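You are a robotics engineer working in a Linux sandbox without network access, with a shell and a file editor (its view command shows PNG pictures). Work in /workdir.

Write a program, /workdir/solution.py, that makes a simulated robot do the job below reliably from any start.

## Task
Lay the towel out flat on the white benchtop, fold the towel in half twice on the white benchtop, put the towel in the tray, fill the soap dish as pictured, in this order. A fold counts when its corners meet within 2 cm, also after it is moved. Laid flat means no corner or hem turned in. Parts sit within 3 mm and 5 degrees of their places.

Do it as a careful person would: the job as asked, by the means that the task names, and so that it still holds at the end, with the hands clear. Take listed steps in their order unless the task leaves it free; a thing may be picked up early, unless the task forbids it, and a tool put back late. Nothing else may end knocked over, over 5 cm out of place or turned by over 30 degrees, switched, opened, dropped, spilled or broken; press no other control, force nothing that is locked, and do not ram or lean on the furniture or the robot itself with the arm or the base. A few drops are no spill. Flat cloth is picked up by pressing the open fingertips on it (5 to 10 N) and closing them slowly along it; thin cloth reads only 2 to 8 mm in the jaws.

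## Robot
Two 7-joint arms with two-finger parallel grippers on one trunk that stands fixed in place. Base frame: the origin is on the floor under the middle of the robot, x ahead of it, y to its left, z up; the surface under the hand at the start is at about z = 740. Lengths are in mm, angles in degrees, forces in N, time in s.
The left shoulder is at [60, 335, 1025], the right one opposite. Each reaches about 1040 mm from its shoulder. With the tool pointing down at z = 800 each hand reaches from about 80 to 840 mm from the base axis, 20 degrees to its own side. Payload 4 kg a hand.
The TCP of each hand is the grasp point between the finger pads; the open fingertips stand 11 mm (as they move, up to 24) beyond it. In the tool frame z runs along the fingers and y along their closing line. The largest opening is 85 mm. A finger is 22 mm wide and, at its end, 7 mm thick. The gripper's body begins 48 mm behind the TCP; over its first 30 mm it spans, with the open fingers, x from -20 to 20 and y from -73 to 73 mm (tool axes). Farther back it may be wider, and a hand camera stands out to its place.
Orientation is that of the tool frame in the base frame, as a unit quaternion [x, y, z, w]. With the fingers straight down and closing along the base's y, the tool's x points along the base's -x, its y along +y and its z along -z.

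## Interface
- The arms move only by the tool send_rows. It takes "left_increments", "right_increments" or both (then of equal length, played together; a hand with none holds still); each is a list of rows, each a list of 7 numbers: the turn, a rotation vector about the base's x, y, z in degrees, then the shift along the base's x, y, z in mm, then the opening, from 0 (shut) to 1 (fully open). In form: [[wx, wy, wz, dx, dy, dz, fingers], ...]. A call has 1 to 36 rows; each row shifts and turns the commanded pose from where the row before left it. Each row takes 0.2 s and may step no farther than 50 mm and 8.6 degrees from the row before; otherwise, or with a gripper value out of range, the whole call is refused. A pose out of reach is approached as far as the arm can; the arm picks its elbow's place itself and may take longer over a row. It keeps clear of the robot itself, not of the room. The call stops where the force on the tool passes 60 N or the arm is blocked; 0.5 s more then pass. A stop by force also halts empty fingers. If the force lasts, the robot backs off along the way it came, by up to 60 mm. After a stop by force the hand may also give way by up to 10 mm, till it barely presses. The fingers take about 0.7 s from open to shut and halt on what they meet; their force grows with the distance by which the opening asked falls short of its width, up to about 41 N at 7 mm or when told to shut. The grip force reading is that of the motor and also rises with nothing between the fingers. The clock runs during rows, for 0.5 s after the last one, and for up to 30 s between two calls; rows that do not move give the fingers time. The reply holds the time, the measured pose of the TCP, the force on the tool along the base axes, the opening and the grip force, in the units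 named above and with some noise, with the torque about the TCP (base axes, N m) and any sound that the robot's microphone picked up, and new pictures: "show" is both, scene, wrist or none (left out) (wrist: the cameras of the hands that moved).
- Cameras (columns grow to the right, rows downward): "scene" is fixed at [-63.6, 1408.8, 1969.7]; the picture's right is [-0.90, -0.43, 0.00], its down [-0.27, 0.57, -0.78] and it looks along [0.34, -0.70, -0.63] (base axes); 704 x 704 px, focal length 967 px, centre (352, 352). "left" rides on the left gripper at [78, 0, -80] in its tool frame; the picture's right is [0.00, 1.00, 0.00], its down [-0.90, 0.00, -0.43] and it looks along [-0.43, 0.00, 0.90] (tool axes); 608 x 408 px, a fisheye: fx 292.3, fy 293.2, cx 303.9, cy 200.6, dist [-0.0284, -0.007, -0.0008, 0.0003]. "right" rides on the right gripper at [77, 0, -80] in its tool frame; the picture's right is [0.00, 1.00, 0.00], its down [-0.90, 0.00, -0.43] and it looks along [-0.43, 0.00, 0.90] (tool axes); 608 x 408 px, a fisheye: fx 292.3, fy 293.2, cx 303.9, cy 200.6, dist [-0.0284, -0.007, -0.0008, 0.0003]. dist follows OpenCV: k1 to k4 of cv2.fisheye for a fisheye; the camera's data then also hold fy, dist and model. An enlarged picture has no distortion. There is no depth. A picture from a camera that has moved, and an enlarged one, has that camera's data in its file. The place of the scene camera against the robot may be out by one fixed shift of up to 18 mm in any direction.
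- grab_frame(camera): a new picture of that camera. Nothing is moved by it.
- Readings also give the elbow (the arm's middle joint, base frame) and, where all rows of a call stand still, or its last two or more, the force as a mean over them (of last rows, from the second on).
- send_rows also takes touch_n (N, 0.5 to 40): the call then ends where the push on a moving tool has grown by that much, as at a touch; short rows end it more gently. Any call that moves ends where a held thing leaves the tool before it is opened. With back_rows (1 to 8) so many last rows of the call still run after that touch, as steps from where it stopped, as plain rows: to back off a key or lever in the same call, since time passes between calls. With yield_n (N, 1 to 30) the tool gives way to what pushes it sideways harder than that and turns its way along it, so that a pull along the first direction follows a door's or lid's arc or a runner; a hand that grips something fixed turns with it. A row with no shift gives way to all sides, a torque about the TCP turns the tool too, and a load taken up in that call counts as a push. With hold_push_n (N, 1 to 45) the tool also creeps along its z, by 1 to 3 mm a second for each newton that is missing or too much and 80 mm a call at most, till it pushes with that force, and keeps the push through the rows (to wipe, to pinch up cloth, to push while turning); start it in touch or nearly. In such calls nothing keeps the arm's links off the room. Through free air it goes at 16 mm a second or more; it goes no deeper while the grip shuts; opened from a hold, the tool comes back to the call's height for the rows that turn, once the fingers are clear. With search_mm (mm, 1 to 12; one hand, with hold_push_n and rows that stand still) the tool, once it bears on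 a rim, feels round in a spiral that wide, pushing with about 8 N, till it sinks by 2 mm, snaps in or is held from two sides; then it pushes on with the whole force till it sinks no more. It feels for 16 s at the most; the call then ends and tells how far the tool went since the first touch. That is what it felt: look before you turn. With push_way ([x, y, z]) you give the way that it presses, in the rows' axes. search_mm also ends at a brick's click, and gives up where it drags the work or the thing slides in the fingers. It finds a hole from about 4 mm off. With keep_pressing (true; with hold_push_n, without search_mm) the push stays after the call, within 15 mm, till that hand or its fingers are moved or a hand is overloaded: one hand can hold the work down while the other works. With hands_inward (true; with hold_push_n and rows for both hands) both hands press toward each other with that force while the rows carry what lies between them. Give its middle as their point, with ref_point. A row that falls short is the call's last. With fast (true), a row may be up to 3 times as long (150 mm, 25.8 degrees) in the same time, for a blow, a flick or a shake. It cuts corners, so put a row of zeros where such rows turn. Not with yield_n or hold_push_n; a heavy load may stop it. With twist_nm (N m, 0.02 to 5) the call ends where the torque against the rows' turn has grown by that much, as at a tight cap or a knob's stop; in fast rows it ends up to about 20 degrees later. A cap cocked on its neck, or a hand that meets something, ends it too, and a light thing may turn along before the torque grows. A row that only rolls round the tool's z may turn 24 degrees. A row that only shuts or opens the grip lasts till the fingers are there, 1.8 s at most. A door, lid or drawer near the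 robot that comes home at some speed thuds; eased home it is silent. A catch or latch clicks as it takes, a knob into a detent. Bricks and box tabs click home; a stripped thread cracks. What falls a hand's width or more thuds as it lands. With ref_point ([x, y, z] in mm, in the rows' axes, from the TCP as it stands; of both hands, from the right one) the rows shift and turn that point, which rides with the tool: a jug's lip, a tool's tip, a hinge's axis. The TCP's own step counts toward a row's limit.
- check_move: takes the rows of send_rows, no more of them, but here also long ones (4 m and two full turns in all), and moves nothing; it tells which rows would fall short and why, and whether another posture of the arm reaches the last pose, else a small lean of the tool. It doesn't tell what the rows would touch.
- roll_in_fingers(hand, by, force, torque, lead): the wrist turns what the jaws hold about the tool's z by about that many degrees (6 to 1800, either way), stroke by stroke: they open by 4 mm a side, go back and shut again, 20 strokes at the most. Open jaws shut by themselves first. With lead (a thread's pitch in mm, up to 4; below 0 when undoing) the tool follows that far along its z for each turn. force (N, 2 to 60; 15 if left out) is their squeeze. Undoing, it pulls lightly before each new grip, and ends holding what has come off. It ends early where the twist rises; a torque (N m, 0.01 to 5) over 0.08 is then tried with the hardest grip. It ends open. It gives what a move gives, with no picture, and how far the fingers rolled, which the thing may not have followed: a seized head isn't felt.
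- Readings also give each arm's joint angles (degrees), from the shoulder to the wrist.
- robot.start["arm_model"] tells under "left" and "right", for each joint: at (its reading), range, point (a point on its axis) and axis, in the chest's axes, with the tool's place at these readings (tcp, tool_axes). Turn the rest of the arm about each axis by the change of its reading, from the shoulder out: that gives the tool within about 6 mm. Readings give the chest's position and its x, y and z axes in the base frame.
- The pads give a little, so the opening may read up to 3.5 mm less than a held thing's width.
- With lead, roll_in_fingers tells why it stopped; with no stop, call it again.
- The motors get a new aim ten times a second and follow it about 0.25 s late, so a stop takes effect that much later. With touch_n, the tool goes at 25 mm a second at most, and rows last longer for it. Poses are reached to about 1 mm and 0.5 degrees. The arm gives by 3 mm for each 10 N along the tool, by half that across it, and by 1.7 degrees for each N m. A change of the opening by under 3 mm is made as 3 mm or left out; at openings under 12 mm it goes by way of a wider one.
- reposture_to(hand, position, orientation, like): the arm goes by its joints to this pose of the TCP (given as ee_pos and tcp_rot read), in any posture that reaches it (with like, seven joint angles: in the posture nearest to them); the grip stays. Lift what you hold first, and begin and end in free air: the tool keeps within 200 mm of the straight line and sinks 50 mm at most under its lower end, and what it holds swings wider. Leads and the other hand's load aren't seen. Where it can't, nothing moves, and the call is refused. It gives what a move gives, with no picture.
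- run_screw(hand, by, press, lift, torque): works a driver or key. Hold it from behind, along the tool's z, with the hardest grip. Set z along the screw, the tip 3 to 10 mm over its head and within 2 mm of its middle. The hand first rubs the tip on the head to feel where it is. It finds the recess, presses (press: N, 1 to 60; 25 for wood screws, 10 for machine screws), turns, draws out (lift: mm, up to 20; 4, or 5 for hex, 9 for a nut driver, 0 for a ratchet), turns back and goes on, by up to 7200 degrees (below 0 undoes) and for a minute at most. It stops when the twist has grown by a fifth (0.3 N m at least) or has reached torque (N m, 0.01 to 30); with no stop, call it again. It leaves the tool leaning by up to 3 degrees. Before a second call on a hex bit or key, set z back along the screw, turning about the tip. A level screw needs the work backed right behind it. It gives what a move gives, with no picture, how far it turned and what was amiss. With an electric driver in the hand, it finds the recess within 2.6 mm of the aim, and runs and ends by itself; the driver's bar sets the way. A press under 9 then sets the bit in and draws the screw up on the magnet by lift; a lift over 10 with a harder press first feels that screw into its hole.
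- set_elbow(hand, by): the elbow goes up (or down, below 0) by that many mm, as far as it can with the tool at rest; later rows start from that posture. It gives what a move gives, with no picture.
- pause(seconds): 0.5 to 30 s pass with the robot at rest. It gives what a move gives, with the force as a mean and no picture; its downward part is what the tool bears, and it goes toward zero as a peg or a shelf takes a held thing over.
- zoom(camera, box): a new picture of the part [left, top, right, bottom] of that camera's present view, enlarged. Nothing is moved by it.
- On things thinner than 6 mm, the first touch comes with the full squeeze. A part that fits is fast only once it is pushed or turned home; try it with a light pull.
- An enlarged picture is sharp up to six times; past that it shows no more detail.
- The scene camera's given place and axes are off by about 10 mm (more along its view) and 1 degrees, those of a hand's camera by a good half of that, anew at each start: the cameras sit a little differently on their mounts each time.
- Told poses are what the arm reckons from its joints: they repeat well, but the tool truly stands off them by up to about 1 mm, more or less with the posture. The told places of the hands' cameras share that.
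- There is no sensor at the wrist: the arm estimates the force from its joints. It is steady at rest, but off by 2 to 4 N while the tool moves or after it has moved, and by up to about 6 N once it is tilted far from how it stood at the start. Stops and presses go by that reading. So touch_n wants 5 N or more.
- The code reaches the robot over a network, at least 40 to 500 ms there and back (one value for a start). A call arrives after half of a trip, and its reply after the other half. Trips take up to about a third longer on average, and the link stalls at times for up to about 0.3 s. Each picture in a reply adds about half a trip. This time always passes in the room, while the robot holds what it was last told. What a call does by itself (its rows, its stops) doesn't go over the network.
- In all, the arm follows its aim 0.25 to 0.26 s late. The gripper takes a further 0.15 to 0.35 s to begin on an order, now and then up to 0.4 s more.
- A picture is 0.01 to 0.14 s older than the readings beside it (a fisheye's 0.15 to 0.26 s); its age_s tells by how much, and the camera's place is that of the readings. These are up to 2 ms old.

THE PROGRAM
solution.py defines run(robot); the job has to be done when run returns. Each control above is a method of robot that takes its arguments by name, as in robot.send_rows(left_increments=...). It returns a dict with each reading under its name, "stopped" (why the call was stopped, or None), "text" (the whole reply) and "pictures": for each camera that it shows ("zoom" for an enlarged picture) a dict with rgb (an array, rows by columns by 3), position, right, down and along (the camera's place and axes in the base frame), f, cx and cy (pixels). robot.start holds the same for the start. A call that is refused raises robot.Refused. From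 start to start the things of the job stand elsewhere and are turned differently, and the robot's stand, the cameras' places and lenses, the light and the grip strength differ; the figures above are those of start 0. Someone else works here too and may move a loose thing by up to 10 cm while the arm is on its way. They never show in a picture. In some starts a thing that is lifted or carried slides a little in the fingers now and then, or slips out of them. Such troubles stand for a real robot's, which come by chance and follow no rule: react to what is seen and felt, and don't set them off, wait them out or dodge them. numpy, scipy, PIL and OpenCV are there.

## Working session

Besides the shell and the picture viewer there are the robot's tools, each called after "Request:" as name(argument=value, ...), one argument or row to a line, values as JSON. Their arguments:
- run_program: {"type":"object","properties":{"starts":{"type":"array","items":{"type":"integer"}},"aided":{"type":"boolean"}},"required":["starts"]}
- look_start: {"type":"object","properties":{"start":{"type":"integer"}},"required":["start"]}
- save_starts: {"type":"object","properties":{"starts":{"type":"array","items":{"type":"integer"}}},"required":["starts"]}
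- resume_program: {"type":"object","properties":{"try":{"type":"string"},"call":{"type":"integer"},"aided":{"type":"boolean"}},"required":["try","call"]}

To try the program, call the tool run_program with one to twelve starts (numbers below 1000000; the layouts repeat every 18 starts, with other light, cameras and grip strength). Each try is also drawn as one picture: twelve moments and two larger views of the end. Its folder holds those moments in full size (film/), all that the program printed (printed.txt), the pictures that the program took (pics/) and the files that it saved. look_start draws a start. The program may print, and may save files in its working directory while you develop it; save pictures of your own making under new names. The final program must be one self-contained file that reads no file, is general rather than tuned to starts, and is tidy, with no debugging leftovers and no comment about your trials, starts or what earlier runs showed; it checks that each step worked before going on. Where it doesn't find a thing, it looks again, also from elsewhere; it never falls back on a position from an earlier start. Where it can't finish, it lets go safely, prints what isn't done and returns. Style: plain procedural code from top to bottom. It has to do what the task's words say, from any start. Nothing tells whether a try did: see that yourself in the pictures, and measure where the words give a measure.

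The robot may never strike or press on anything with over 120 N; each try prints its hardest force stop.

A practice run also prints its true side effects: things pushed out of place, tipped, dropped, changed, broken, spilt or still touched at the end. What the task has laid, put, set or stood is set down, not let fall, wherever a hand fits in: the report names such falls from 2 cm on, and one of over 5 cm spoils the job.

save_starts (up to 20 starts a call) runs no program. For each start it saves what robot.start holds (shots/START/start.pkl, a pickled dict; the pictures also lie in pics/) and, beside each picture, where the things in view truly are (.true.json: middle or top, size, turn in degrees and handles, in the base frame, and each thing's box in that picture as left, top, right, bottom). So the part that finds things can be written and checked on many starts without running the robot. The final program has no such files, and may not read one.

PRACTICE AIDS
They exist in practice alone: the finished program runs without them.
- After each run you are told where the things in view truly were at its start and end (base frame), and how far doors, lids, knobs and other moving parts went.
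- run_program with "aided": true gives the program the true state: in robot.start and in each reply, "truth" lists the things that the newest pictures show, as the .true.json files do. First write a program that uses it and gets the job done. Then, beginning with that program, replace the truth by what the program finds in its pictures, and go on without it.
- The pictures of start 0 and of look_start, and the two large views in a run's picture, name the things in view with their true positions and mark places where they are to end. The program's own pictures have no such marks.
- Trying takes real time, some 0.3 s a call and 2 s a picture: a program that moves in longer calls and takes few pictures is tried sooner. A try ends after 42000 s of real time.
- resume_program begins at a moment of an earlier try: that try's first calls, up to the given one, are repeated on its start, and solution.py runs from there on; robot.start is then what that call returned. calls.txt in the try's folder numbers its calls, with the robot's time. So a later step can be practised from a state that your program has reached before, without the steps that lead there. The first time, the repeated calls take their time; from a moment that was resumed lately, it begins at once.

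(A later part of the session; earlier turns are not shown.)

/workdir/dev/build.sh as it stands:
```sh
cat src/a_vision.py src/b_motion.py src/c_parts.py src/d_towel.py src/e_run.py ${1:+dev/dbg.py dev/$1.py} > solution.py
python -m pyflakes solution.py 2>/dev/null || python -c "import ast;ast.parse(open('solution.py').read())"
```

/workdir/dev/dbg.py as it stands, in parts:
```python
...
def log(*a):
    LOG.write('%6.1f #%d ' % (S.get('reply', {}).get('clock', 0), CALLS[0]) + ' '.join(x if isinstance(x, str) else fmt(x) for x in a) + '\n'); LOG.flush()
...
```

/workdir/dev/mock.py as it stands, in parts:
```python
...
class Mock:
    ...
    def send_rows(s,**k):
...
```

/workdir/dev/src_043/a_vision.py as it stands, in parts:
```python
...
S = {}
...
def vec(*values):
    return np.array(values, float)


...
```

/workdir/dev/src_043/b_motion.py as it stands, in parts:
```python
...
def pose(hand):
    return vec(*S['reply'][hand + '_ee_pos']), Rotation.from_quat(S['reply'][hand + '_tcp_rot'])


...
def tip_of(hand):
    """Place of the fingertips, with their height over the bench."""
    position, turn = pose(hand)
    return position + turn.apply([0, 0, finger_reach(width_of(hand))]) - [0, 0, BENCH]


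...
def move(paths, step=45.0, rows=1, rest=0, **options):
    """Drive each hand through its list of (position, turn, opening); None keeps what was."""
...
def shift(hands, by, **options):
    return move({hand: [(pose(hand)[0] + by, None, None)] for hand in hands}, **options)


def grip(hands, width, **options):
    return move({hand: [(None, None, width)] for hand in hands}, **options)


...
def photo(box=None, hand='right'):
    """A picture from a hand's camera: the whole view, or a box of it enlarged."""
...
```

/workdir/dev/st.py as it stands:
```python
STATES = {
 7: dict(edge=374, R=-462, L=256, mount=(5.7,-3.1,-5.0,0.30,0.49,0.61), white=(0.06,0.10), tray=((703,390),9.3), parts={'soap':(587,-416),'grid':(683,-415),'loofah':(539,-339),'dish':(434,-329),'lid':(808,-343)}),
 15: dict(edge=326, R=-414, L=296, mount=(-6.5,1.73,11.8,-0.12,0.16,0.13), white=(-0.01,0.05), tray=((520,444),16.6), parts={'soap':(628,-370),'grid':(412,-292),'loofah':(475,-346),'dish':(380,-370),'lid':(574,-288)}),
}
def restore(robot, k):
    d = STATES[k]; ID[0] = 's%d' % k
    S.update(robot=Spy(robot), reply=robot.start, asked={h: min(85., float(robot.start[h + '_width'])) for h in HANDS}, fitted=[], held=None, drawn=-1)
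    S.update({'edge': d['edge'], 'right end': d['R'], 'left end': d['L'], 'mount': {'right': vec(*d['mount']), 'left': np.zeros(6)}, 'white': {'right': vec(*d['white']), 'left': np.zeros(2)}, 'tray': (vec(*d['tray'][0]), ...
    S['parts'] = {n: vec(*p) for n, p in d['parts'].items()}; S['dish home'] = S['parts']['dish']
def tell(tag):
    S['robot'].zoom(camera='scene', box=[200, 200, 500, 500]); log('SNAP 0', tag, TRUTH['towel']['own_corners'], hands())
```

```bash
cd /workdir && grep -n "loofah" runs/043_start13/log.txt | cut -c1-330 | head -60; grep -n "STOP" runs/043_start13/log.txt | cut -c1-200 | head -30; sed -n '/move_part/,$p' runs/043_start11/log.txt | tail -22 | cut -c1-420; grep -n -B3 -A3 '!!' runs/043_start17/log.txt | cut -c1-420
```

```text
3:  40.0 #18 ready 326 -562 91.1 {soap:(577,-503) grid:(433,-280) loofah:(660,-409) dish:(440,-443) lid:(571,-374)} ((543,259),-30.7) {left:(0.00,0.00) right:(-0.01,0.04)} {left:(0.00,0.00,0.00,0.00,0.00,0.00) right:(5.4,1.04,1.78,0.33,-0.11,0.45)}
7:  56.8 #27 > move_part (loofah,(371,-464))
8:  59.8 #29 measure (pic,loofah,(660,-409)) -> (659,-410) 
10:  66.3 #32 !! pick_part Mishap('the loofah is not in the fingers') L(330,580,340) w85.3 F(0,0,0) R(659,-409,4.2) w53.7 F(1,0,0) (-56.5,8.5,-15.8,89.4,2.20,82.6,40.4) (6.5,58.5,29.8,70.7,-30.3,58.3,-47.8)
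11:  72.3 #36 > move_part (loofah,(371,-464))
12:  77.0 #38 measure (pic,loofah,(658,-410)) -> (659,-409) 
14:  83.8 #41 !! pick_part Mishap('the loofah is not in the fingers') L(330,580,340) w85.3 F(1,1,1) R(660,-409,3.2) w53.7 F(0,0,0) (-56.6,8.5,-15.8,89.4,2.10,82.6,40.4) (6.2,58.4,28.8,70.7,-29.1,57.8,-48.5)
15:  90.0 #45 > move_part (loofah,(371,-464))
16:  94.6 #47 measure (pic,loofah,(660,-409)) -> (660,-409) 
18: 101.5 #50 !! pick_part Mishap('the loofah is not in the fingers') L(330,580,340) w85.3 F(1,0,0) R(660,-408,3.7) w53.7 F(0,-2,0) (-56.6,8.5,-15.8,89.4,2.10,82.5,40.5) (5.9,58.3,27.8,70.3,-27.6,57.8,-49.8)
19: 107.7 #54 > move_part (loofah,(371,-464))
20: 112.3 #56 measure (pic,loofah,(661,-410)) -> (660,-409) 
22: 119.1 #59 !! pick_part Mishap('the loofah is not in the fingers') L(330,580,340) w85.3 F(0,1,1) R(660,-409,4.2) w53.0 F(0,-1,0) (-56.5,8.5,-15.7,89.4,2.10,82.5,40.5) (4.6,58.0,25.4,70.0,-25.6,57.4,-51.1)
23: 125.3 #63 > move_part (loofah,(371,-464))
24: 130.0 #65 measure (pic,loofah,(660,-410)) -> (661,-410) 
26: 136.8 #68 !! pick_part Mishap('the loofah is not in the fingers') L(330,580,340) w85.3 F(0,2,0) R(660,-409,4.9) w58.1 F(0,0,0) (-56.5,8.5,-15.7,89.4,2.10,82.5,40.5) (3.7,57.7,23.5,70.0,-23.6,56.9,-52.3)
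27: 143.1 #72 > move_part (loofah,(371,-464))
28: 147.6 #74 measure (pic,loofah,(659,-410)) -> (660,-411) 
30: 155.1 #77 !! pick_part Mishap('the loofah is not in the fingers') L(330,580,340) w85.3 F(1,0,0) R(660,-411,3.2) w52.7 F(0,-1,0) (-56.5,8.5,-15.7,89.4,2.10,82.5,40.5) (2.50,57.5,21.4,70.0,-21.6,56.3,-53.4)
31: 161.9 #81 > move_part (loofah,(371,-464))
32: 166.7 #83 measure (pic,loofah,(660,-410)) -> (660,-410) 
34: 173.7 #86 !! pick_part Mishap('the loofah is not in the fingers') L(330,580,340) w85.3 F(1,0,0) R(661,-410,2.91) w51.7 F(0,0,0) (-56.5,8.5,-15.7,89.4,2.10,82.5,40.5) (1.90,57.2,19.8,70.0,-20.1,55.8,-53.9)
35: 179.8 #90 > move_part (loofah,(371,-464))
36: 184.4 #92 measure (pic,loofah,(662,-411)) -> (661,-410) 
37: 191.2 #95 pick_part (loofah,(371,-464)) -> (105,(-0.71,0.45,-25.8)) L(330,580,340) w85.3 F(1,0,1) R(661,-411,4.6) w49.6 F(0,-1,1)
44: 238.6 #119 room {soap:(576,-503) grid:(634,-464) loofah:(370,-463) dish:(442,-520) lid:(513,-464)}
113: 552.4 #265 > insert_part (loofah)
114: 554.1 #267 measure (pic,loofah,(371,-464)) -> (372,-464) 
116: 560.9 #270 !! pick_part Mishap('the loofah is not in the fingers') L(550,273,322) w85.3 F(1,1,1) R(372,-463,3.4) w53.0 F(0,-2,-1) (9.9,15.8,3.2,84.4,0.80,67.3,-7.3) (-16.1,34.6,9.9,127,-17.9,19.3,41.4)
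117: 565.7 #274 sits_in_dish (loofah) -> False 
118: 568.5 #276 > insert_part (loofah)
119: 573.0 #278 measure (pic,loofah,(370,-463)) -> (373,-463) 
121: 579.5 #281 !! pick_part Mishap('the loofah is not in the fingers') L(550,273,322) w85.3 F(0,0,0) R(372,-463,3.1) w52.7 F(0,-1,0) (9.9,15.8,3.2,84.4,0.80,67.3,-7.3) (-14.8,34.7,11.7,128,-20.8,19.3,44.3)
122: 584.2 #285 sits_in_dish (loofah) -> False 
123: 586.9 #287 > insert_part (loofah)
124: 591.3 #289 measure (pic,loofah,(371,-463)) -> (372,-463) 
126: 598.0 #292 !! pick_part Mishap('the loofah is not in the fingers') L(550,273,322) w85.3 F(1,1,0) R(371,-463,3.1) w53.0 F(-1,-2,-1) (9.9,15.8,3.2,84.4,0.80,67.3,-7.3) (-12.8,35.0,14.3,127,-23.8,20.5,47.1)
127: 602.8 #296 sits_in_dish (loofah) -> False 
128: 605.6 #298 > insert_part (loofah)
129: 610.1 #300 measure (pic,loofah,(371,-463)) -> (373,-464) 
131: 616.7 #303 !! pick_part Mishap('the loofah is not in the fingers') L(550,273,322) w85.3 F(1,1,0) R(373,-465,3.6) w53.7 F(0,-2,-1) (9.9,15.8,3.2,84.4,0.80,67.3,-7.3) (-11.1,35.2,16.6,127,-26.6,21.3,50.0)
132: 621.4 #307 sits_in_dish (loofah) -> False 
133: 624.1 #309 > insert_part (loofah)
134: 628.5 #311 measure (pic,loofah,(371,-464)) -> (373,-464) 
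136: 635.4 #314 !! pick_part Mishap('the loofah is not in the fingers') L(550,273,322) w85.3 F(0,0,0) R(372,-464,3.8) w53.0 F(0,-1,-1) (9.9,15.8,3.2,84.4,0.80,67.3,-7.3) (-9.9,35.3,18.5,127,-30.2,21.7,53.2)
137: 640.2 #318 sits_in_dish (loofah) -> False 
138: 642.9 #320 > insert_part (loofah)
139: 647.2 #322 measure (pic,loofah,(371,-464)) -> (373,-464) 
141: 653.9 #325 !! pick_part Mishap('the loofah is not in the fingers') L(550,273,322) w85.3 F(0,0,0) R(372,-464,3.9) w51.3 F(0,-1,-1) (9.9,15.8,3.2,84.4,0.80,67.3,-7.3) (-8.3,35.4,21.0,127,-33.7,22.4,57.0)
142: 658.3 #329 sits_in_dish (loofah) -> False 
143: 665.4 #332 END {soap dish:(438,-413,765) drain grid:(439,-414,751) loofah pad:(372,-464,745) round soap:(576,-505,748) dish lid:(513,-464,754)}
9:  64.0 #32 STOP stopped in row 6 (right hand): the held thing left the tool; the commanded pose is now the measured one
13:  81.2 #41 STOP stopped in row 6 (right hand): the held thing left the tool; the commanded pose is now the measured one
17:  98.8 #50 STOP stopped in row 6 (right hand): the held thing left the tool; the commanded pose is now the measured one
21: 116.5 #59 STOP stopped in row 6 (right hand): the held thing left the tool; the commanded pose is now the measured one
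25: 134.2 #68 STOP stopped in row 6 (right hand): the held thing left the tool; the commanded pose is now the measured one
29: 152.5 #77 STOP stopped in row 6 (right hand): the held thing left the tool; the commanded pose is now the measured one
33: 170.9 #86 STOP stopped in row 6 (right hand): the held thing left the tool; the commanded pose is now the measured one
115: 558.3 #270 STOP stopped in row 6 (right hand): the held thing left the tool; the commanded pose is now the measured one
120: 577.2 #281 STOP stopped in row 6 (right hand): the held thing left the tool; the commanded pose is now the measured one
125: 595.5 #292 STOP stopped in row 6 (right hand): the held thing left the tool; the commanded pose is now the measured one
130: 614.3 #303 STOP stopped in row 6 (right hand): the held thing left the tool; the commanded pose is now the measured one
135: 632.7 #314 STOP stopped in row 6 (right hand): the held thing left the tool; the commanded pose is now the measured one
140: 651.5 #325 STOP stopped in row 6 (right hand): the held thing left the tool; the commanded pose is now the measured one
 660.1 #226 VIEW 15 size (163,212) gap 0.91 true ((554,-213,743),(527,-223,770),(549,-233,758),(549,-226,747)) 0.26 hem 23.0 (((528,-21.0),0.64),((376,-47.2),0.54))
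 660.1 #226 > slide_towel ({right:(462,-135)},{right:(424,82.7)},(0.10,-0.99))
 675.5 #232 VIEW 16 size (161,213) gap 0.91 true ((516,1.00,743),(491,-8.0,770),(512,-18.0,758),(511,-12.0,747)) 0.26 hem 21.0 (((493,195),0.56),((342,169),0.49))
 679.0 #234 VIEW 17 size (163,212) gap 0.91 true ((516,1.00,743),(491,-8.0,770),(512,-18.0,758),(511,-12.0,747)) 0.26 hem 22.0 (((492,194),0.60),((340,168),0.53))
 679.0 #234 > put_in_tray ({middle:(427,80.7) way:(0.09,-1.00) size:(163,212) gap:15.6 hem_depth:22.0})
 683.0 #236 VIEW 18 size (162,212) gap 0.91 true ((516,1.00,743),(491,-8.0,770),(512,-18.0,758),(511,-12.0,747)) 0.26 hem 21.0 (((356,-35.6),0.42),((491,187),0.72),((338,161),0.49))
 703.1 #241 scoop_stack  -> None L(445,29.4,7.5) w13.6 F(0,-2,12) R(329,-581,339) w85.2 F(-2,0,0)
 705.6 #243 SNAP 3 up ((488,44.0,840),(475,86.0,877),(489,39.0,851),(489,43.0,847)) 0.18 L(441,68.9,82.3) w12.0 F(1,0,0) R(329,-581,339) w85.2 F(0,0,0) (34.0,34.2,-0.60,99.4,0.70,46.8,140) (-1.20,9.1,50.0,91.4,-6.9,82.8,52.0)
 705.6 #243 layer_left_behind ((517,-17.6),(0.09,-1.00),(1.00,0.09)) -> False 
 717.4 #246 SNAP 4 landed72 ((630,432,790),(593,412,825),(633,433,802),(631,434,796)) 0.21 L(615,382,31.6) w10.4 F(0,0,0) R(329,-581,339) w85.2 F(-1,0,0) (5.6,44.6,16.6,92.1,-16.8,37.8,92.3) (-1.30,9.1,50.0,91.4,-6.9,82.8,52.0)
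 725.6 #250 VIEW 19 size (174,224) gap 0.90 true ((657,454,749),(661,434,772),(670,455,759),(669,454,752)) 0.26 hem 21.4 (((680,455),0.10),((459,416),0.11),((496,260),0.44))
 725.6 #250 lies_folded_in_tray () -> True 
 730.5 #252 > move_part (dish,(646,-150))
 736.7 #254 measure (pic,dish,(630,-422)) -> (631,-422) 
 745.0 #257 pick_part (dish,(646,-150)) -> (120,(1.32,0.21,-41.5)) L(563,415,322) w85.2 F(1,0,0) R(630,-422,25.2) w70.0 F(-1,1,1)
 750.0 #259 !! move_part Mishap('something lies where the dish was to go') L(563,415,322) w85.2 F(2,0,0) R(645,-149,35.4) w69.2 F(-1,-1,1) (15.3,19.7,38.6,82.7,-17.9,70.0,24.7) (31.7,57.4,31.5,67.6,-29.6,62.6,-58.9)
 762.4 #265 > move_part (dish,(646,-150))
 768.6 #267 measure (pic,dish,(639,-436)) -> (640,-436) 
 776.9 #270 pick_part (dish,(646,-150)) -> (120,(0.32,-0.19,-41.4)) L(563,415,322) w85.2 F(0,0,0) R(640,-436,25.1) w70.0 F(-2,0,1)
 782.1 #272 !! move_part Mishap('something lies where the dish was to go') L(563,415,322) w85.2 F(0,0,-1) R(645,-148,35.1) w69.2 F(-3,0,2) (15.2,19.7,38.6,82.7,-17.9,70.0,24.7) (31.4,57.4,30.9,67.5,-29.0,62.5,-59.4)
 782.1 #273 STOP stopped in row 4 (right hand): the held thing left the tool; the commanded pose is now the measured one
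 787.5 #274 END {soap dish:(649,-158,765) drain grid:(446,-382,746) loofah pad:(368,-422,745) round soap:(546,-374,748) dish lid:(377,-352,754)}
70- 408.8 #140 > fold_across ({middle:(479,-122) way:(0.00,1.00) size:(156,414) gap:16.8 hem_depth:9.6})
71- 425.8 #145 pinch ({left:((426,55.1),180,44,(-0.00,-18.0)) right:((533,60.6),180,51,(-0.00,-21.5))},20,{left:(-24.0,0.00) right:(10.0,7.0)}) -> None L(428,38.7,7.8) w12.5 F(0,2,11) R(534,42.1,3.4) w8.3 F(-1,4,12)
72- 433.3 #148 SNAP 1 landed52 ((530,-286,762),(549,-315,743),(553,-323,749),(552,-291,786)) 0.25 L(432,-283,22.6) w12.5 F(0,0,4) R(534,-287,21.3) w6.5 F(-2,0,1) (75.2,64.0,16.5,54.1,9.4,54.2,-73.8) (18.1,50.7,32.7,88.4,-36.1,63.4,28.0)
73: 441.0 #151 !! turn_over Mishap('the left hand did not get there: out of reach') L(430,-308,83.4) w52.0 F(0,-1,1) R(535,-320,93.5) w52.5 F(0,0,-1) (70.4,64.2,2.30,41.0,22.3,67.9,-77.1) (15.5,44.7,34.4,85.4,-31.0,71.3,27.2)
74- 441.0 #151 > put_towel_down ()
75- 442.9 #152 > unwind (right)
76- 452.1 #155 > unwind (left)
```

```bash
cd /workdir && for d in runs/043_* runs/037_*; do echo $d $(grep -h "pick_part (loofah" $d/log.txt | sed -E 's/.* R\(([^)]*)\) w([0-9.]+).*/\2/' | tr '\n' ' ') "| fails" $(grep -c "!! .*loofah is not" $d/log.txt); done; grep -h "!! .*is not in" runs/043_*/log.txt | cut -c1-200
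```

```text
runs/043_start10 50.5 51.3 | fails 1
runs/043_start11 50.8 | fails 0
runs/043_start12 51.1 51.1 51.1 | fails 2
runs/043_start13 49.6 | fails 13
runs/043_start14 51.3 | fails 0
runs/043_start15 50.8 | fails 0
runs/043_start16 51.2 51.2 | fails 0
runs/043_start17 51.2 | fails 0
runs/043_start2 51.2 51.6 | fails 0
runs/043_start4 50.4 50.8 | fails 2
runs/043_start5 50.5 | fails 1
runs/043_start7 51.3 51.3 | fails 0
runs/037_start0 50.4 50.8 | fails 0
runs/037_start1 50.4 | fails 0
runs/037_start12 50.8 | fails 1
runs/037_start16 51.2 50.8 | fails 0
runs/037_start2 51.6 | fails 0
runs/037_start3 51.3 | fails 0
runs/037_start4 50.8 | fails 0
runs/037_start5 | fails 0
runs/037_start6 51.3 51.3 | fails 0
runs/037_start7 51.3 | fails 0
runs/037_start8 50.8 51.1 50.8 | fails 1
runs/037_start9 50.8 50.0 | fails 5
  88.4 #42 !! move_part Mishap('the loofah is not in the fingers') L(330,580,340) w85.1 F(1,0,1) R(405,-390,14.2) w50.5 F(0,0,0) (-56.4,8.6,-15.9,89.3,2.40,82.7,40.4) (-10.3,33.3,0.40,125,-1.90,21.6,1
  75.6 #32 !! pick_part Mishap('the loofah is not in the fingers') L(330,580,340) w85.0 F(-1,2,0) R(659,-331,3.2) w51.4 F(-1,0,0) (-58.3,8.6,-17.8,89.4,2.40,82.5,40.5) (9.6,56.5,19.8,71.7,-20.2,55.1,-
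  97.5 #42 !! move_part Mishap('the loofah is not in the fingers') L(330,580,340) w85.0 F(0,1,-1) R(393,-469,12.5) w52.8 F(0,1,0) (-58.3,8.6,-17.8,89.4,2.40,82.5,40.5) (-13.7,34.6,12.8,123,-18.1,24.0,
  66.3 #32 !! pick_part Mishap('the loofah is not in the fingers') L(330,580,340) w85.3 F(0,0,0) R(659,-409,4.2) w53.7 F(1,0,0) (-56.5,8.5,-15.8,89.4,2.20,82.6,40.4) (6.5,58.5,29.8,70.7,-30.3,58.3,-47
  83.8 #41 !! pick_part Mishap('the loofah is not in the fingers') L(330,580,340) w85.3 F(1,1,1) R(660,-409,3.2) w53.7 F(0,0,0) (-56.6,8.5,-15.8,89.4,2.10,82.6,40.4) (6.2,58.4,28.8,70.7,-29.1,57.8,-48
 101.5 #50 !! pick_part Mishap('the loofah is not in the fingers') L(330,580,340) w85.3 F(1,0,0) R(660,-408,3.7) w53.7 F(0,-2,0) (-56.6,8.5,-15.8,89.4,2.10,82.5,40.5) (5.9,58.3,27.8,70.3,-27.6,57.8,-4
 119.1 #59 !! pick_part Mishap('the loofah is not in the fingers') L(330,580,340) w85.3 F(0,1,1) R(660,-409,4.2) w53.0 F(0,-1,0) (-56.5,8.5,-15.7,89.4,2.10,82.5,40.5) (4.6,58.0,25.4,70.0,-25.6,57.4,-5
 136.8 #68 !! pick_part Mishap('the loofah is not in the fingers') L(330,580,340) w85.3 F(0,2,0) R(660,-409,4.9) w58.1 F(0,0,0) (-56.5,8.5,-15.7,89.4,2.10,82.5,40.5) (3.7,57.7,23.5,70.0,-23.6,56.9,-52
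 155.1 #77 !! pick_part Mishap('the loofah is not in the fingers') L(330,580,340) w85.3 F(1,0,0) R(660,-411,3.2) w52.7 F(0,-1,0) (-56.5,8.5,-15.7,89.4,2.10,82.5,40.5) (2.50,57.5,21.4,70.0,-21.6,56.3,-
 173.7 #86 !! pick_part Mishap('the loofah is not in the fingers') L(330,580,340) w85.3 F(1,0,0) R(661,-410,2.91) w51.7 F(0,0,0) (-56.5,8.5,-15.7,89.4,2.10,82.5,40.5) (1.90,57.2,19.8,70.0,-20.1,55.8,-
 560.9 #270 !! pick_part Mishap('the loofah is not in the fingers') L(550,273,322) w85.3 F(1,1,1) R(372,-463,3.4) w53.0 F(0,-2,-1) (9.9,15.8,3.2,84.4,0.80,67.3,-7.3) (-16.1,34.6,9.9,127,-17.9,19.3,41.
 579.5 #281 !! pick_part Mishap('the loofah is not in the fingers') L(550,273,322) w85.3 F(0,0,0) R(372,-463,3.1) w52.7 F(0,-1,0) (9.9,15.8,3.2,84.4,0.80,67.3,-7.3) (-14.8,34.7,11.7,128,-20.8,19.3,44.
 598.0 #292 !! pick_part Mishap('the loofah is not in the fingers') L(550,273,322) w85.3 F(1,1,0) R(371,-463,3.1) w53.0 F(-1,-2,-1) (9.9,15.8,3.2,84.4,0.80,67.3,-7.3) (-12.8,35.0,14.3,127,-23.8,20.5,4
 616.7 #303 !! pick_part Mishap('the loofah is not in the fingers') L(550,273,322) w85.3 F(1,1,0) R(373,-465,3.6) w53.7 F(0,-2,-1) (9.9,15.8,3.2,84.4,0.80,67.3,-7.3) (-11.1,35.2,16.6,127,-26.6,21.3,50
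 635.4 #314 !! pick_part Mishap('the loofah is not in the fingers') L(550,273,322) w85.3 F(0,0,0) R(372,-464,3.8) w53.0 F(0,-1,-1) (9.9,15.8,3.2,84.4,0.80,67.3,-7.3) (-9.9,35.3,18.5,127,-30.2,21.7,53.
 653.9 #325 !! pick_part Mishap('the loofah is not in the fingers') L(550,273,322) w85.3 F(0,0,0) R(372,-464,3.9) w51.3 F(0,-1,-1) (9.9,15.8,3.2,84.4,0.80,67.3,-7.3) (-8.3,35.4,21.0,127,-33.7,22.4,57.
  53.1 #23 !! pick_part Mishap('the dish is not in the fingers') L(330,580,340) w85.1 F(0,2,-1) R(522,-298,24.1) w65.1 F(0,-1,1) (-58.0,8.5,-17.6,89.4,2.50,82.4,40.2) (18.7,42.2,23.0,103,-24.6,39.9,17
 107.3 #50 !! pick_part Mishap('the lid is not in the fingers') L(330,580,340) w85.2 F(0,0,0) R(672,-214,15.2) w14.0 F(0,-1,-1) (-56.5,8.3,-15.9,89.6,2.30,82.3,40.6) (18.7,57.7,17.8,64.8,-17.5,59.9,-7
1128.3 #382 !! pick_part Mishap('the loofah is not in the fingers') L(566,351,320) w82.8 F(0,-1,1) R(519,-372,4.6) w51.2 F(-1,0,0) (11.1,17.2,19.2,83.3,-7.3,67.4,8.7) (-15.3,44.0,-15.2,102,18.1,36.2,-
1151.9 #393 !! pick_part Mishap('the loofah is not in the fingers') L(566,351,320) w82.8 F(-1,0,0) R(517,-371,3.3) w50.8 F(0,0,1) (11.1,17.2,19.2,83.3,-7.3,67.4,8.7) (-16.8,44.4,-17.6,103,21.2,36.2,-1
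 391.3 #169 !! pick_part Mishap('the grid is not in the fingers') L(416,303,322) w85.3 F(1,0,0) R(285,-520,5.0) w54.3 F(-1,0,0) (9.5,-2.90,4.3,106,1.30,64.2,-5.6) (-25.7,32.9,19.8,136,-40.3,16.9,21.6)
 439.7 #196 !! pick_part Mishap('the loofah is not in the fingers') L(416,303,322) w85.3 F(1,0,0) R(378,-518,3.7) w51.6 F(-1,0,0) (9.4,-2.90,4.3,106,1.30,64.2,-5.6) (-17.7,36.9,17.8,122,-25.3,24.9,-4.
  72.4 #32 !! pick_part Mishap('the soap is not in the fingers') L(330,580,340) w85.3 F(1,0,0) R(585,-292,5.4) w44.0 F(1,0,-1) (-55.3,8.3,-14.5,89.5,2.10,82.5,40.5) (4.7,47.9,1.20,88.9,-1.70,43.3,-2.3
```

```bash
cd /workdir && ls runs/043_start11/film runs/043_start11/pics | tail -32; sed -n '255,276p' runs/043_start11/calls.txt | cut -c1-260; sed -n '30,35p' runs/043_start13/calls.txt | cut -c1-300; grep -h "pick_part (dish" runs/043_*/log.txt | sed -E 's/L\(.*\) R/R/' | cut -c1-150
```

```text
317_right.json
317_right.png
318_zoom.json
318_zoom.png
326_left.json
326_left.png
327_zoom.json
327_zoom.png
328_left.json
328_left.png
331_zoom.json
331_zoom.png
335_left.json
335_left.png
336_zoom.json
336_zoom.png
338_right.json
338_right.png
339_zoom.json
339_zoom.png
342_right.json
342_right.png
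343_zoom.json
343_zoom.png
354_right.json
354_right.png
355_zoom.json
355_zoom.png
357_right.json
357_right.png
358_zoom.json
358_zoom.png
255 660.1 s send_rows
256 660.4 s grab_frame
257 661.0 s zoom
258 664.2 s send_rows
259 666.6 s send_rows
260 671.3 s send_rows
261 673.0 s send_rows
262 675.5 s send_rows
263 675.9 s grab_frame
264 676.5 s zoom
265 679.0 s send_rows
266 679.4 s grab_frame
267 680.0 s zoom
268 683.0 s send_rows
269 683.4 s grab_frame
270 683.9 s zoom
271 689.4 s send_rows
272 695.3 s send_rows
273 696.6 s send_rows
274 699.0 s send_rows
275 703.1 s send_rows
276 705.6 s send_rows
30 44.8 s zoom
31 46.2 s send_rows
32 48.1 s send_rows
33 50.9 s send_rows
34 52.6 s send_rows
35 53.6 s send_rows
  54.7 #23 pick_part (dish,(627,-422)) -> (135,(0.58,0.17,-41.3)) R(630,-160,25.0) w69.9 F(0,0,-1)
 794.2 #322 pick_part (dish,(630,-160)) -> (135,(-0.06,0.17,-41.0)) R(626,-422,24.7) w69.9 F(1,1,1)
  69.9 #23 pick_part (dish,(633,-422)) -> (120,(0.50,0.34,-41.4)) R(645,-149,25.1) w70.0 F(-1,0,1)
 745.0 #257 pick_part (dish,(646,-150)) -> (120,(1.32,0.21,-41.5)) R(630,-422,25.2) w70.0 F(-1,1,1)
 776.9 #270 pick_part (dish,(646,-150)) -> (120,(0.32,-0.19,-41.4)) R(640,-436,25.1) w70.0 F(-2,0,1)
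  57.7 #23 pick_part (dish,(631,-522)) -> (150,(0.51,-0.79,-41.6)) R(564,-353,25.3) w70.0 F(0,0,-1)
 535.8 #218 pick_part (dish,(565,-354)) -> (150,(-0.88,0.21,-41.5)) R(632,-522,25.2) w70.0 F(1,0,0)
  50.9 #23 pick_part (dish,(443,-520)) -> (180,(-0.56,0.74,-42.5)) R(441,-444,26.2) w70.0 F(1,-1,0)
 482.1 #224 pick_part (dish,(440,-413)) -> (180,(0.35,0.27,-42.0)) R(442,-521,25.7) w70.0 F(0,0,1)
  70.0 #32 pick_part (dish,(439,-476)) -> (180,(-0.20,-0.60,-41.0)) R(546,-203,24.7) w70.0 F(0,0,0)
1020.6 #383 pick_part (dish,(521,-298)) -> (180,(-0.45,0.37,-42.0)) R(439,-476,25.6) w69.5 F(0,0,0)
  63.8 #23 pick_part (dish,(379,-372)) -> (180,(0.69,0.21,-40.9)) R(429,-36.0,24.6) w70.0 F(0,0,2)
  63.4 #25 pick_part (dish,(469,-422)) -> (180,(0.59,-0.74,-41.4)) R(411,-160,25.1) w70.0 F(-1,0,0)
 413.8 #173 pick_part (dish,(412,-160)) -> (180,(0.39,0.12,-41.6)) R(468,-422,25.3) w70.0 F(0,0,-2)
  67.2 #23 pick_part (dish,(553,-522)) -> (180,(0.34,-0.28,-41.1)) R(554,-418,24.8) w69.9 F(0,0,0)
  54.6 #23 pick_part (dish,(469,-496)) -> (240,(-0.22,0.37,-41.6)) R(548,-283,25.3) w69.9 F(-1,0,0)
 368.4 #158 pick_part (dish,(548,-282)) -> (240,(0.10,-0.37,-41.6)) R(470,-496,25.3) w69.9 F(-1,0,0)
  57.4 #23 pick_part (dish,(435,-422)) -> (180,(0.54,-0.09,-41.3)) R(433,-330,25.0) w69.9 F(2,2,-1)
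 395.3 #170 pick_part (dish,(435,-329)) -> (180,(0.06,-0.26,-41.5)) R(435,-421,25.2) w69.9 F(0,1,0)
```

View /workdir/runs/043_start11/film.png

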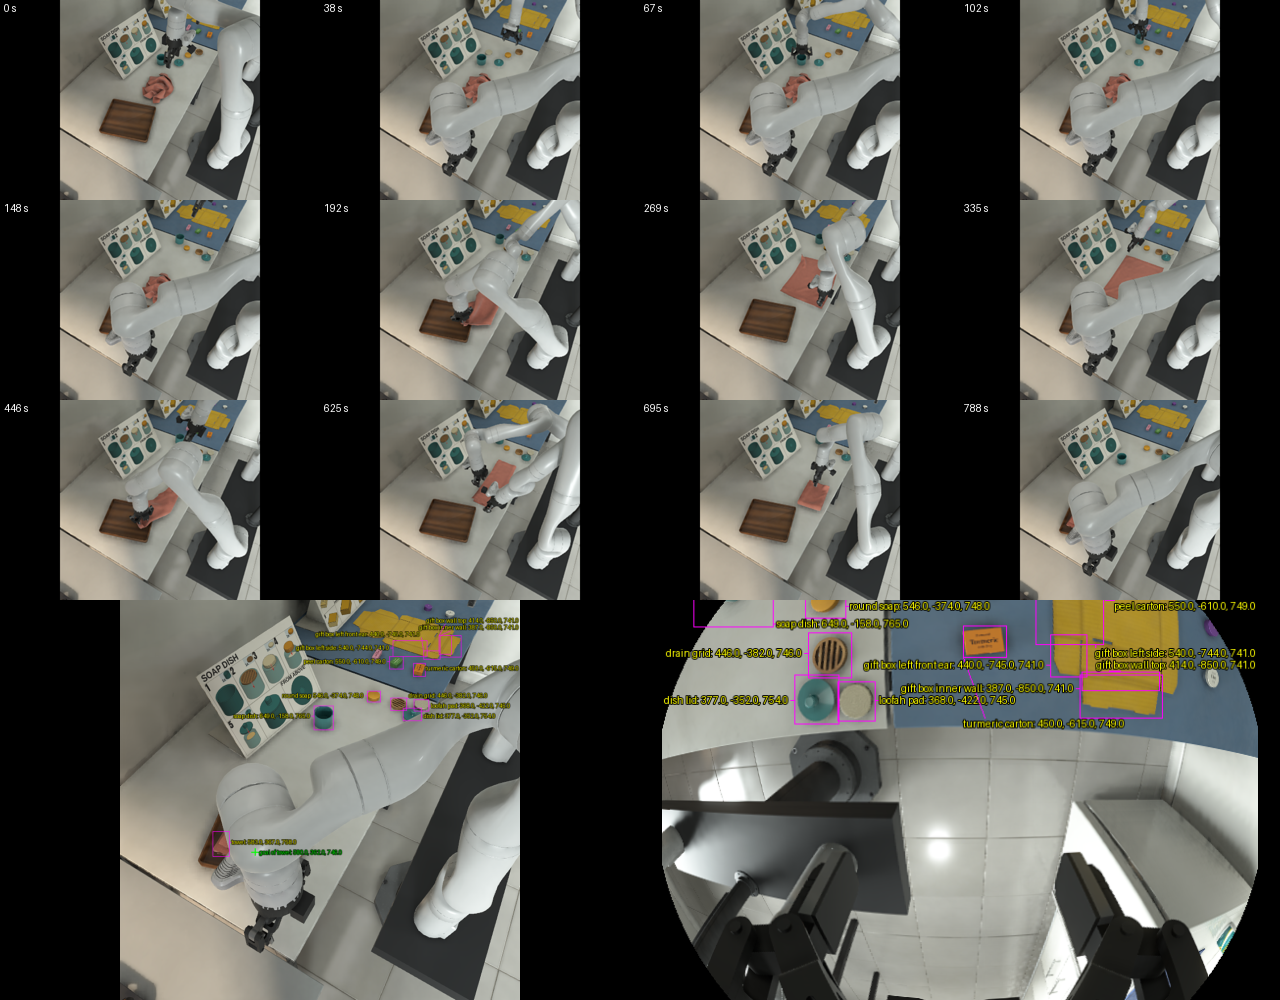

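```bash
cd /workdir && sed -n '36,48p' runs/043_start13/calls.txt; cat > dev/x8b.py <<'EOF'
STATES[13] = dict(edge=326, R=-562, L=91, mount=(5.4,1.04,1.78,0.33,-0.11,0.45), white=(-0.01,0.04), tray=((543,259),-30.7), parts={'soap':(577,-503),'grid':(433,-280),'loofah':(660,-409),'dish':(442,-520),'lid':(571,-374)})
def say(tag):
    r = S['reply']; log(tag, 'w', r['right_width'], 'g', r['right_grip_force'], 'tip', tip_of('right'), 'F', r['right_ft_force'], r['stopped'])
def pic(tag):
    p = photo(); cv2.imwrite('p_%s.jpg' % tag, p['rgb'][..., ::-1]); log('   true', TRUTH['loofah pad']['centre'], TRUTH['loofah pad'].get('size'))
def run(robot):
    restore(robot, 13); S['asked']['right'] = 71.0
    say('start'); here = pose('right')[0]
    for width in (50, 50, 46, 42):
        move({'right': [(here, None, 71)]}, rest=2)
        S['reply'] = S['robot'].send_rows(right_increments=[[0] * 6 + [(71 + (width - 71) * k / 3) / 85] for k in (1, 2, 3, 3, 3, 3)]); S['asked']['right'] = width
        say('grip %d' % width); pic('a%d' % width)
        grip(['right'], width, rows=3); say('again')
        shift(['right'], vec(0, 0, 15), step=15); say('lifted')
        shift(['right'], vec(-60, 0, 0), step=25); say('moved'); pic('b%d' % width)
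        shift(['right'], vec(60, 0, 0), step=25); say('back')
        move({'right': [(here, None, None)]}, 5); say('down')
EOF
cat dev/st.py dev/x8b.py > dev/x8.py; sh dev/build.sh x8
```

```text
36 55.5 s send_rows
37 56.8 s send_rows
38 59.8 s send_rows
39 59.9 s grab_frame
40 59.9 s zoom
41 61.3 s send_rows
42 64.0 s send_rows
43 66.3 s send_rows
44 68.0 s send_rows
45 69.4 s send_rows
46 72.3 s send_rows
47 72.4 s grab_frame
48 72.5 s zoom
```

Request:
resume_program(
  try="043_start13",
  call=42,
  aided=true,
)

```text
start 13: the program ran to its end; ended at 103 s after 36 calls; force stops 0; side effects: soap pad is still touched; picture: runs/044_start13/film.png
truly, at the start (base frame, mm): towel middle [513.0, -47.0, 761.0], its own corners [[615.0, -44.0, 743.0], [506.0, -147.0, 743.0], [466.0, -180.0, 783.0], [536.0, 63.0, 744.0]], 30% lying open; white benchtop top [700.0, -40.0, 740.0], turned -90.0 degrees; wash tray top [541.0, 256.0, 746.0], turned -120.0 degrees; soap dish middle [438.0, -444.0, 765.0], turned -171.0 degrees; drain grid middle [431.0, -280.0, 746.0], turned 147.0 degrees; loofah pad middle [658.0, -409.0, 745.0], turned -170.0 degrees; round soap middle [576.0, -505.0, 748.0], turned -55.0 degrees; dish lid middle [569.0, -374.0, 754.0], turned -171.0 degrees; tray middle [541.0, 256.0, 754.0], turned -120.0 degrees; turmeric carton middle [450.0, -715.0, 749.0], turned -82.0 degrees; peel carton middle [550.0, -710.0, 749.0], turned -100.0 degrees; rosewater carton middle [640.0, -715.0, 749.0], turned -86.0 degrees
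truly, at the end (base frame, mm): towel middle [513.0, -47.0, 761.0], its own corners [[615.0, -44.0, 743.0], [506.0, -147.0, 743.0], [466.0, -180.0, 783.0], [536.0, 63.0, 744.0]], 30% lying open; white benchtop top [700.0, -40.0, 740.0], turned -90.0 degrees; wash tray top [541.0, 256.0, 746.0], turned -120.0 degrees; soap dish middle [441.0, -521.0, 765.0], turned -171.0 degrees; drain grid middle [431.0, -280.0, 746.0], turned 147.0 degrees; loofah pad middle [659.0, -411.0, 745.0], turned -172.0 degrees; round soap middle [576.0, -505.0, 748.0], turned -55.0 degrees; dish lid middle [569.0, -374.0, 754.0], turned -171.0 degrees; rosewater carton middle [640.0, -715.0, 749.0], turned -86.0 degrees; peel carton middle [550.0, -710.0, 749.0], turned -100.0 degrees; soap leaflet middle [866.0, -168.0, 873.0], turned -100.0 degrees; turmeric carton middle [450.0, -715.0, 749.0], turned -82.0 degrees; gift box left back ear middle [638.0, -845.0, 741.0], turned to 0.0 degrees (shut 90.0, open 0.0)
truly, parts that move: gift box left front ear turns from 90 (shut) to 0 (open) degrees: -0 at the start, -0 to -0 on the way, -0 at the end; gift box left side turns from 90 (shut) to 0 (open) degrees: -0 at the start, -0 to -0 on the way, -0 at the end; gift box left back ear turns from 90 (shut) to 0 (open) degrees: 0 at the start, 0 to 0 on the way, 0 at the end; gift box front wall turns from 90 (shut) to 0 (open) degrees: -0 at the start, -0 to -0 on the way, -0 at the end; gift box wall top turns from 90 (shut) to 0 (open) degrees: -0 at the start, -0 to -0 on the way, -0 at the end; gift box left lid wing turns from 90 (shut) to 0 (open) degrees: 0 at the start, 0 to 0 on the way, 0 at the end
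```

```bash
cd /workdir; cat runs/044_start13/log.txt | cut -c1-220
```

```text
  64.0 #0 start w 70.4 g 0.00 tip (659,-410,8.6) F (0.70,-0.30,0.40) None
  67.5 #2 grip 50 w 51.3 g 2.20 tip (659,-409,5.1) F (1.00,-0.40,1.30) None
  67.5 #2    true (658,-409,745) (55.0,55.0,10.0)
  68.8 #3 again w 51.3 g 2.10 tip (659,-409,5.1) F (1.30,-0.50,1.50) None
  69.5 #4 lifted w 51.3 g 2.30 tip (659,-409,18.8) F (-0.50,-1.60,-0.70) None
  70.7 #5 moved w 51.3 g 2.00 tip (599,-409,19.3) F (-0.10,-1.70,0.20) None
  70.7 #5    true (598,-409,760) (55.0,55.0,10.0)
  72.1 #6 back w 51.3 g 2.10 tip (659,-410,18.2) F (0.30,0.30,-0.70) None
  73.2 #7 down w 51.3 g 1.90 tip (659,-410,4.9) F (1.30,0.30,0.50) None
  74.4 #9 STOP stopped in row 6 (right hand): the held thing left the tool; the commanded pose is now the measured one
  76.8 #9 grip 50 w 53.0 g 0.70 tip (660,-410,3.5) F (0.20,-1.70,1.10) stopped in row 6 (right hand): the held thing left the tool; the commanded pose is now the measured one
  76.8 #9    true (659,-410,745) (55.0,55.0,10.0)
  78.9 #10 again w 50.7 g 3.5 tip (660,-409,2.92) F (0.70,-1.10,1.70) None
  79.7 #11 lifted w 50.3 g 2.60 tip (659,-410,18.1) F (-1.70,0.00,-1.50) None
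  80.8 #12 moved w 50.3 g 2.30 tip (600,-409,17.9) F (-0.70,-0.80,-1.00) None
  80.8 #12    true (599,-410,760) (55.0,55.0,10.0)
  82.0 #13 back w 50.3 g 2.10 tip (659,-409,17.6) F (-1.30,-2.20,-0.50) None
  83.2 #14 down w 50.3 g 2.50 tip (660,-410,3.8) F (1.10,-0.80,0.00) None
  87.0 #16 grip 46 w 49.0 g 6.7 tip (659,-409,4.6) F (2.20,-1.40,1.80) None
  87.0 #16    true (659,-411,745) (55.0,55.0,10.0)
  88.2 #17 again w 47.9 g 6.3 tip (659,-409,4.5) F (1.40,-1.50,2.60) None
  89.0 #18 lifted w 47.9 g 5.8 tip (658,-409,17.6) F (0.80,-0.60,-0.20) None
  90.1 #19 moved w 47.9 g 5.7 tip (599,-409,18.4) F (-0.70,-0.80,-0.70) None
  90.1 #19    true (598,-411,759) (55.0,55.0,10.0)
  91.5 #20 back w 47.9 g 5.4 tip (659,-410,18.4) F (-2.80,-1.50,0.10) None
  92.9 #21 down w 47.9 g 5.9 tip (660,-410,4.3) F (0.10,-0.80,2.10) None
  97.3 #23 grip 42 w 45.9 g 11.6 tip (659,-410,3.2) F (-1.20,-0.60,4.3) None
  97.3 #23    true (659,-411,745) (55.0,55.0,10.0)
  98.6 #24 again w 45.9 g 11.1 tip (660,-410,3.2) F (-0.40,-0.90,3.7) None
  99.3 #25 lifted w 45.9 g 10.7 tip (659,-410,16.5) F (-1.10,-0.40,-1.50) None
 100.6 #26 moved w 45.9 g 10.8 tip (599,-410,17.0) F (-0.10,-1.40,0.20) None
 100.6 #26    true (598,-411,759) (55.0,55.0,10.0)
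 101.9 #27 back w 45.9 g 11.0 tip (659,-410,16.3) F (-0.40,-0.60,-2.30) None
 103.0 #28 down w 45.9 g 11.0 tip (660,-410,3.3) F (-1.10,0.40,0.20) None
```

```bash
cd /workdir && python - <<'EOF'
import cv2,numpy as np
I=[cv2.resize(cv2.imread(f'runs/044_start13/p_{n}.jpg')[150:400,180:430],(600,600),interpolation=cv2.INTER_CUBIC) for n in ('b50','b46','b42')]
cv2.imwrite('view/a.png',np.hstack(I))
EOF
```

```text
(no output)
```

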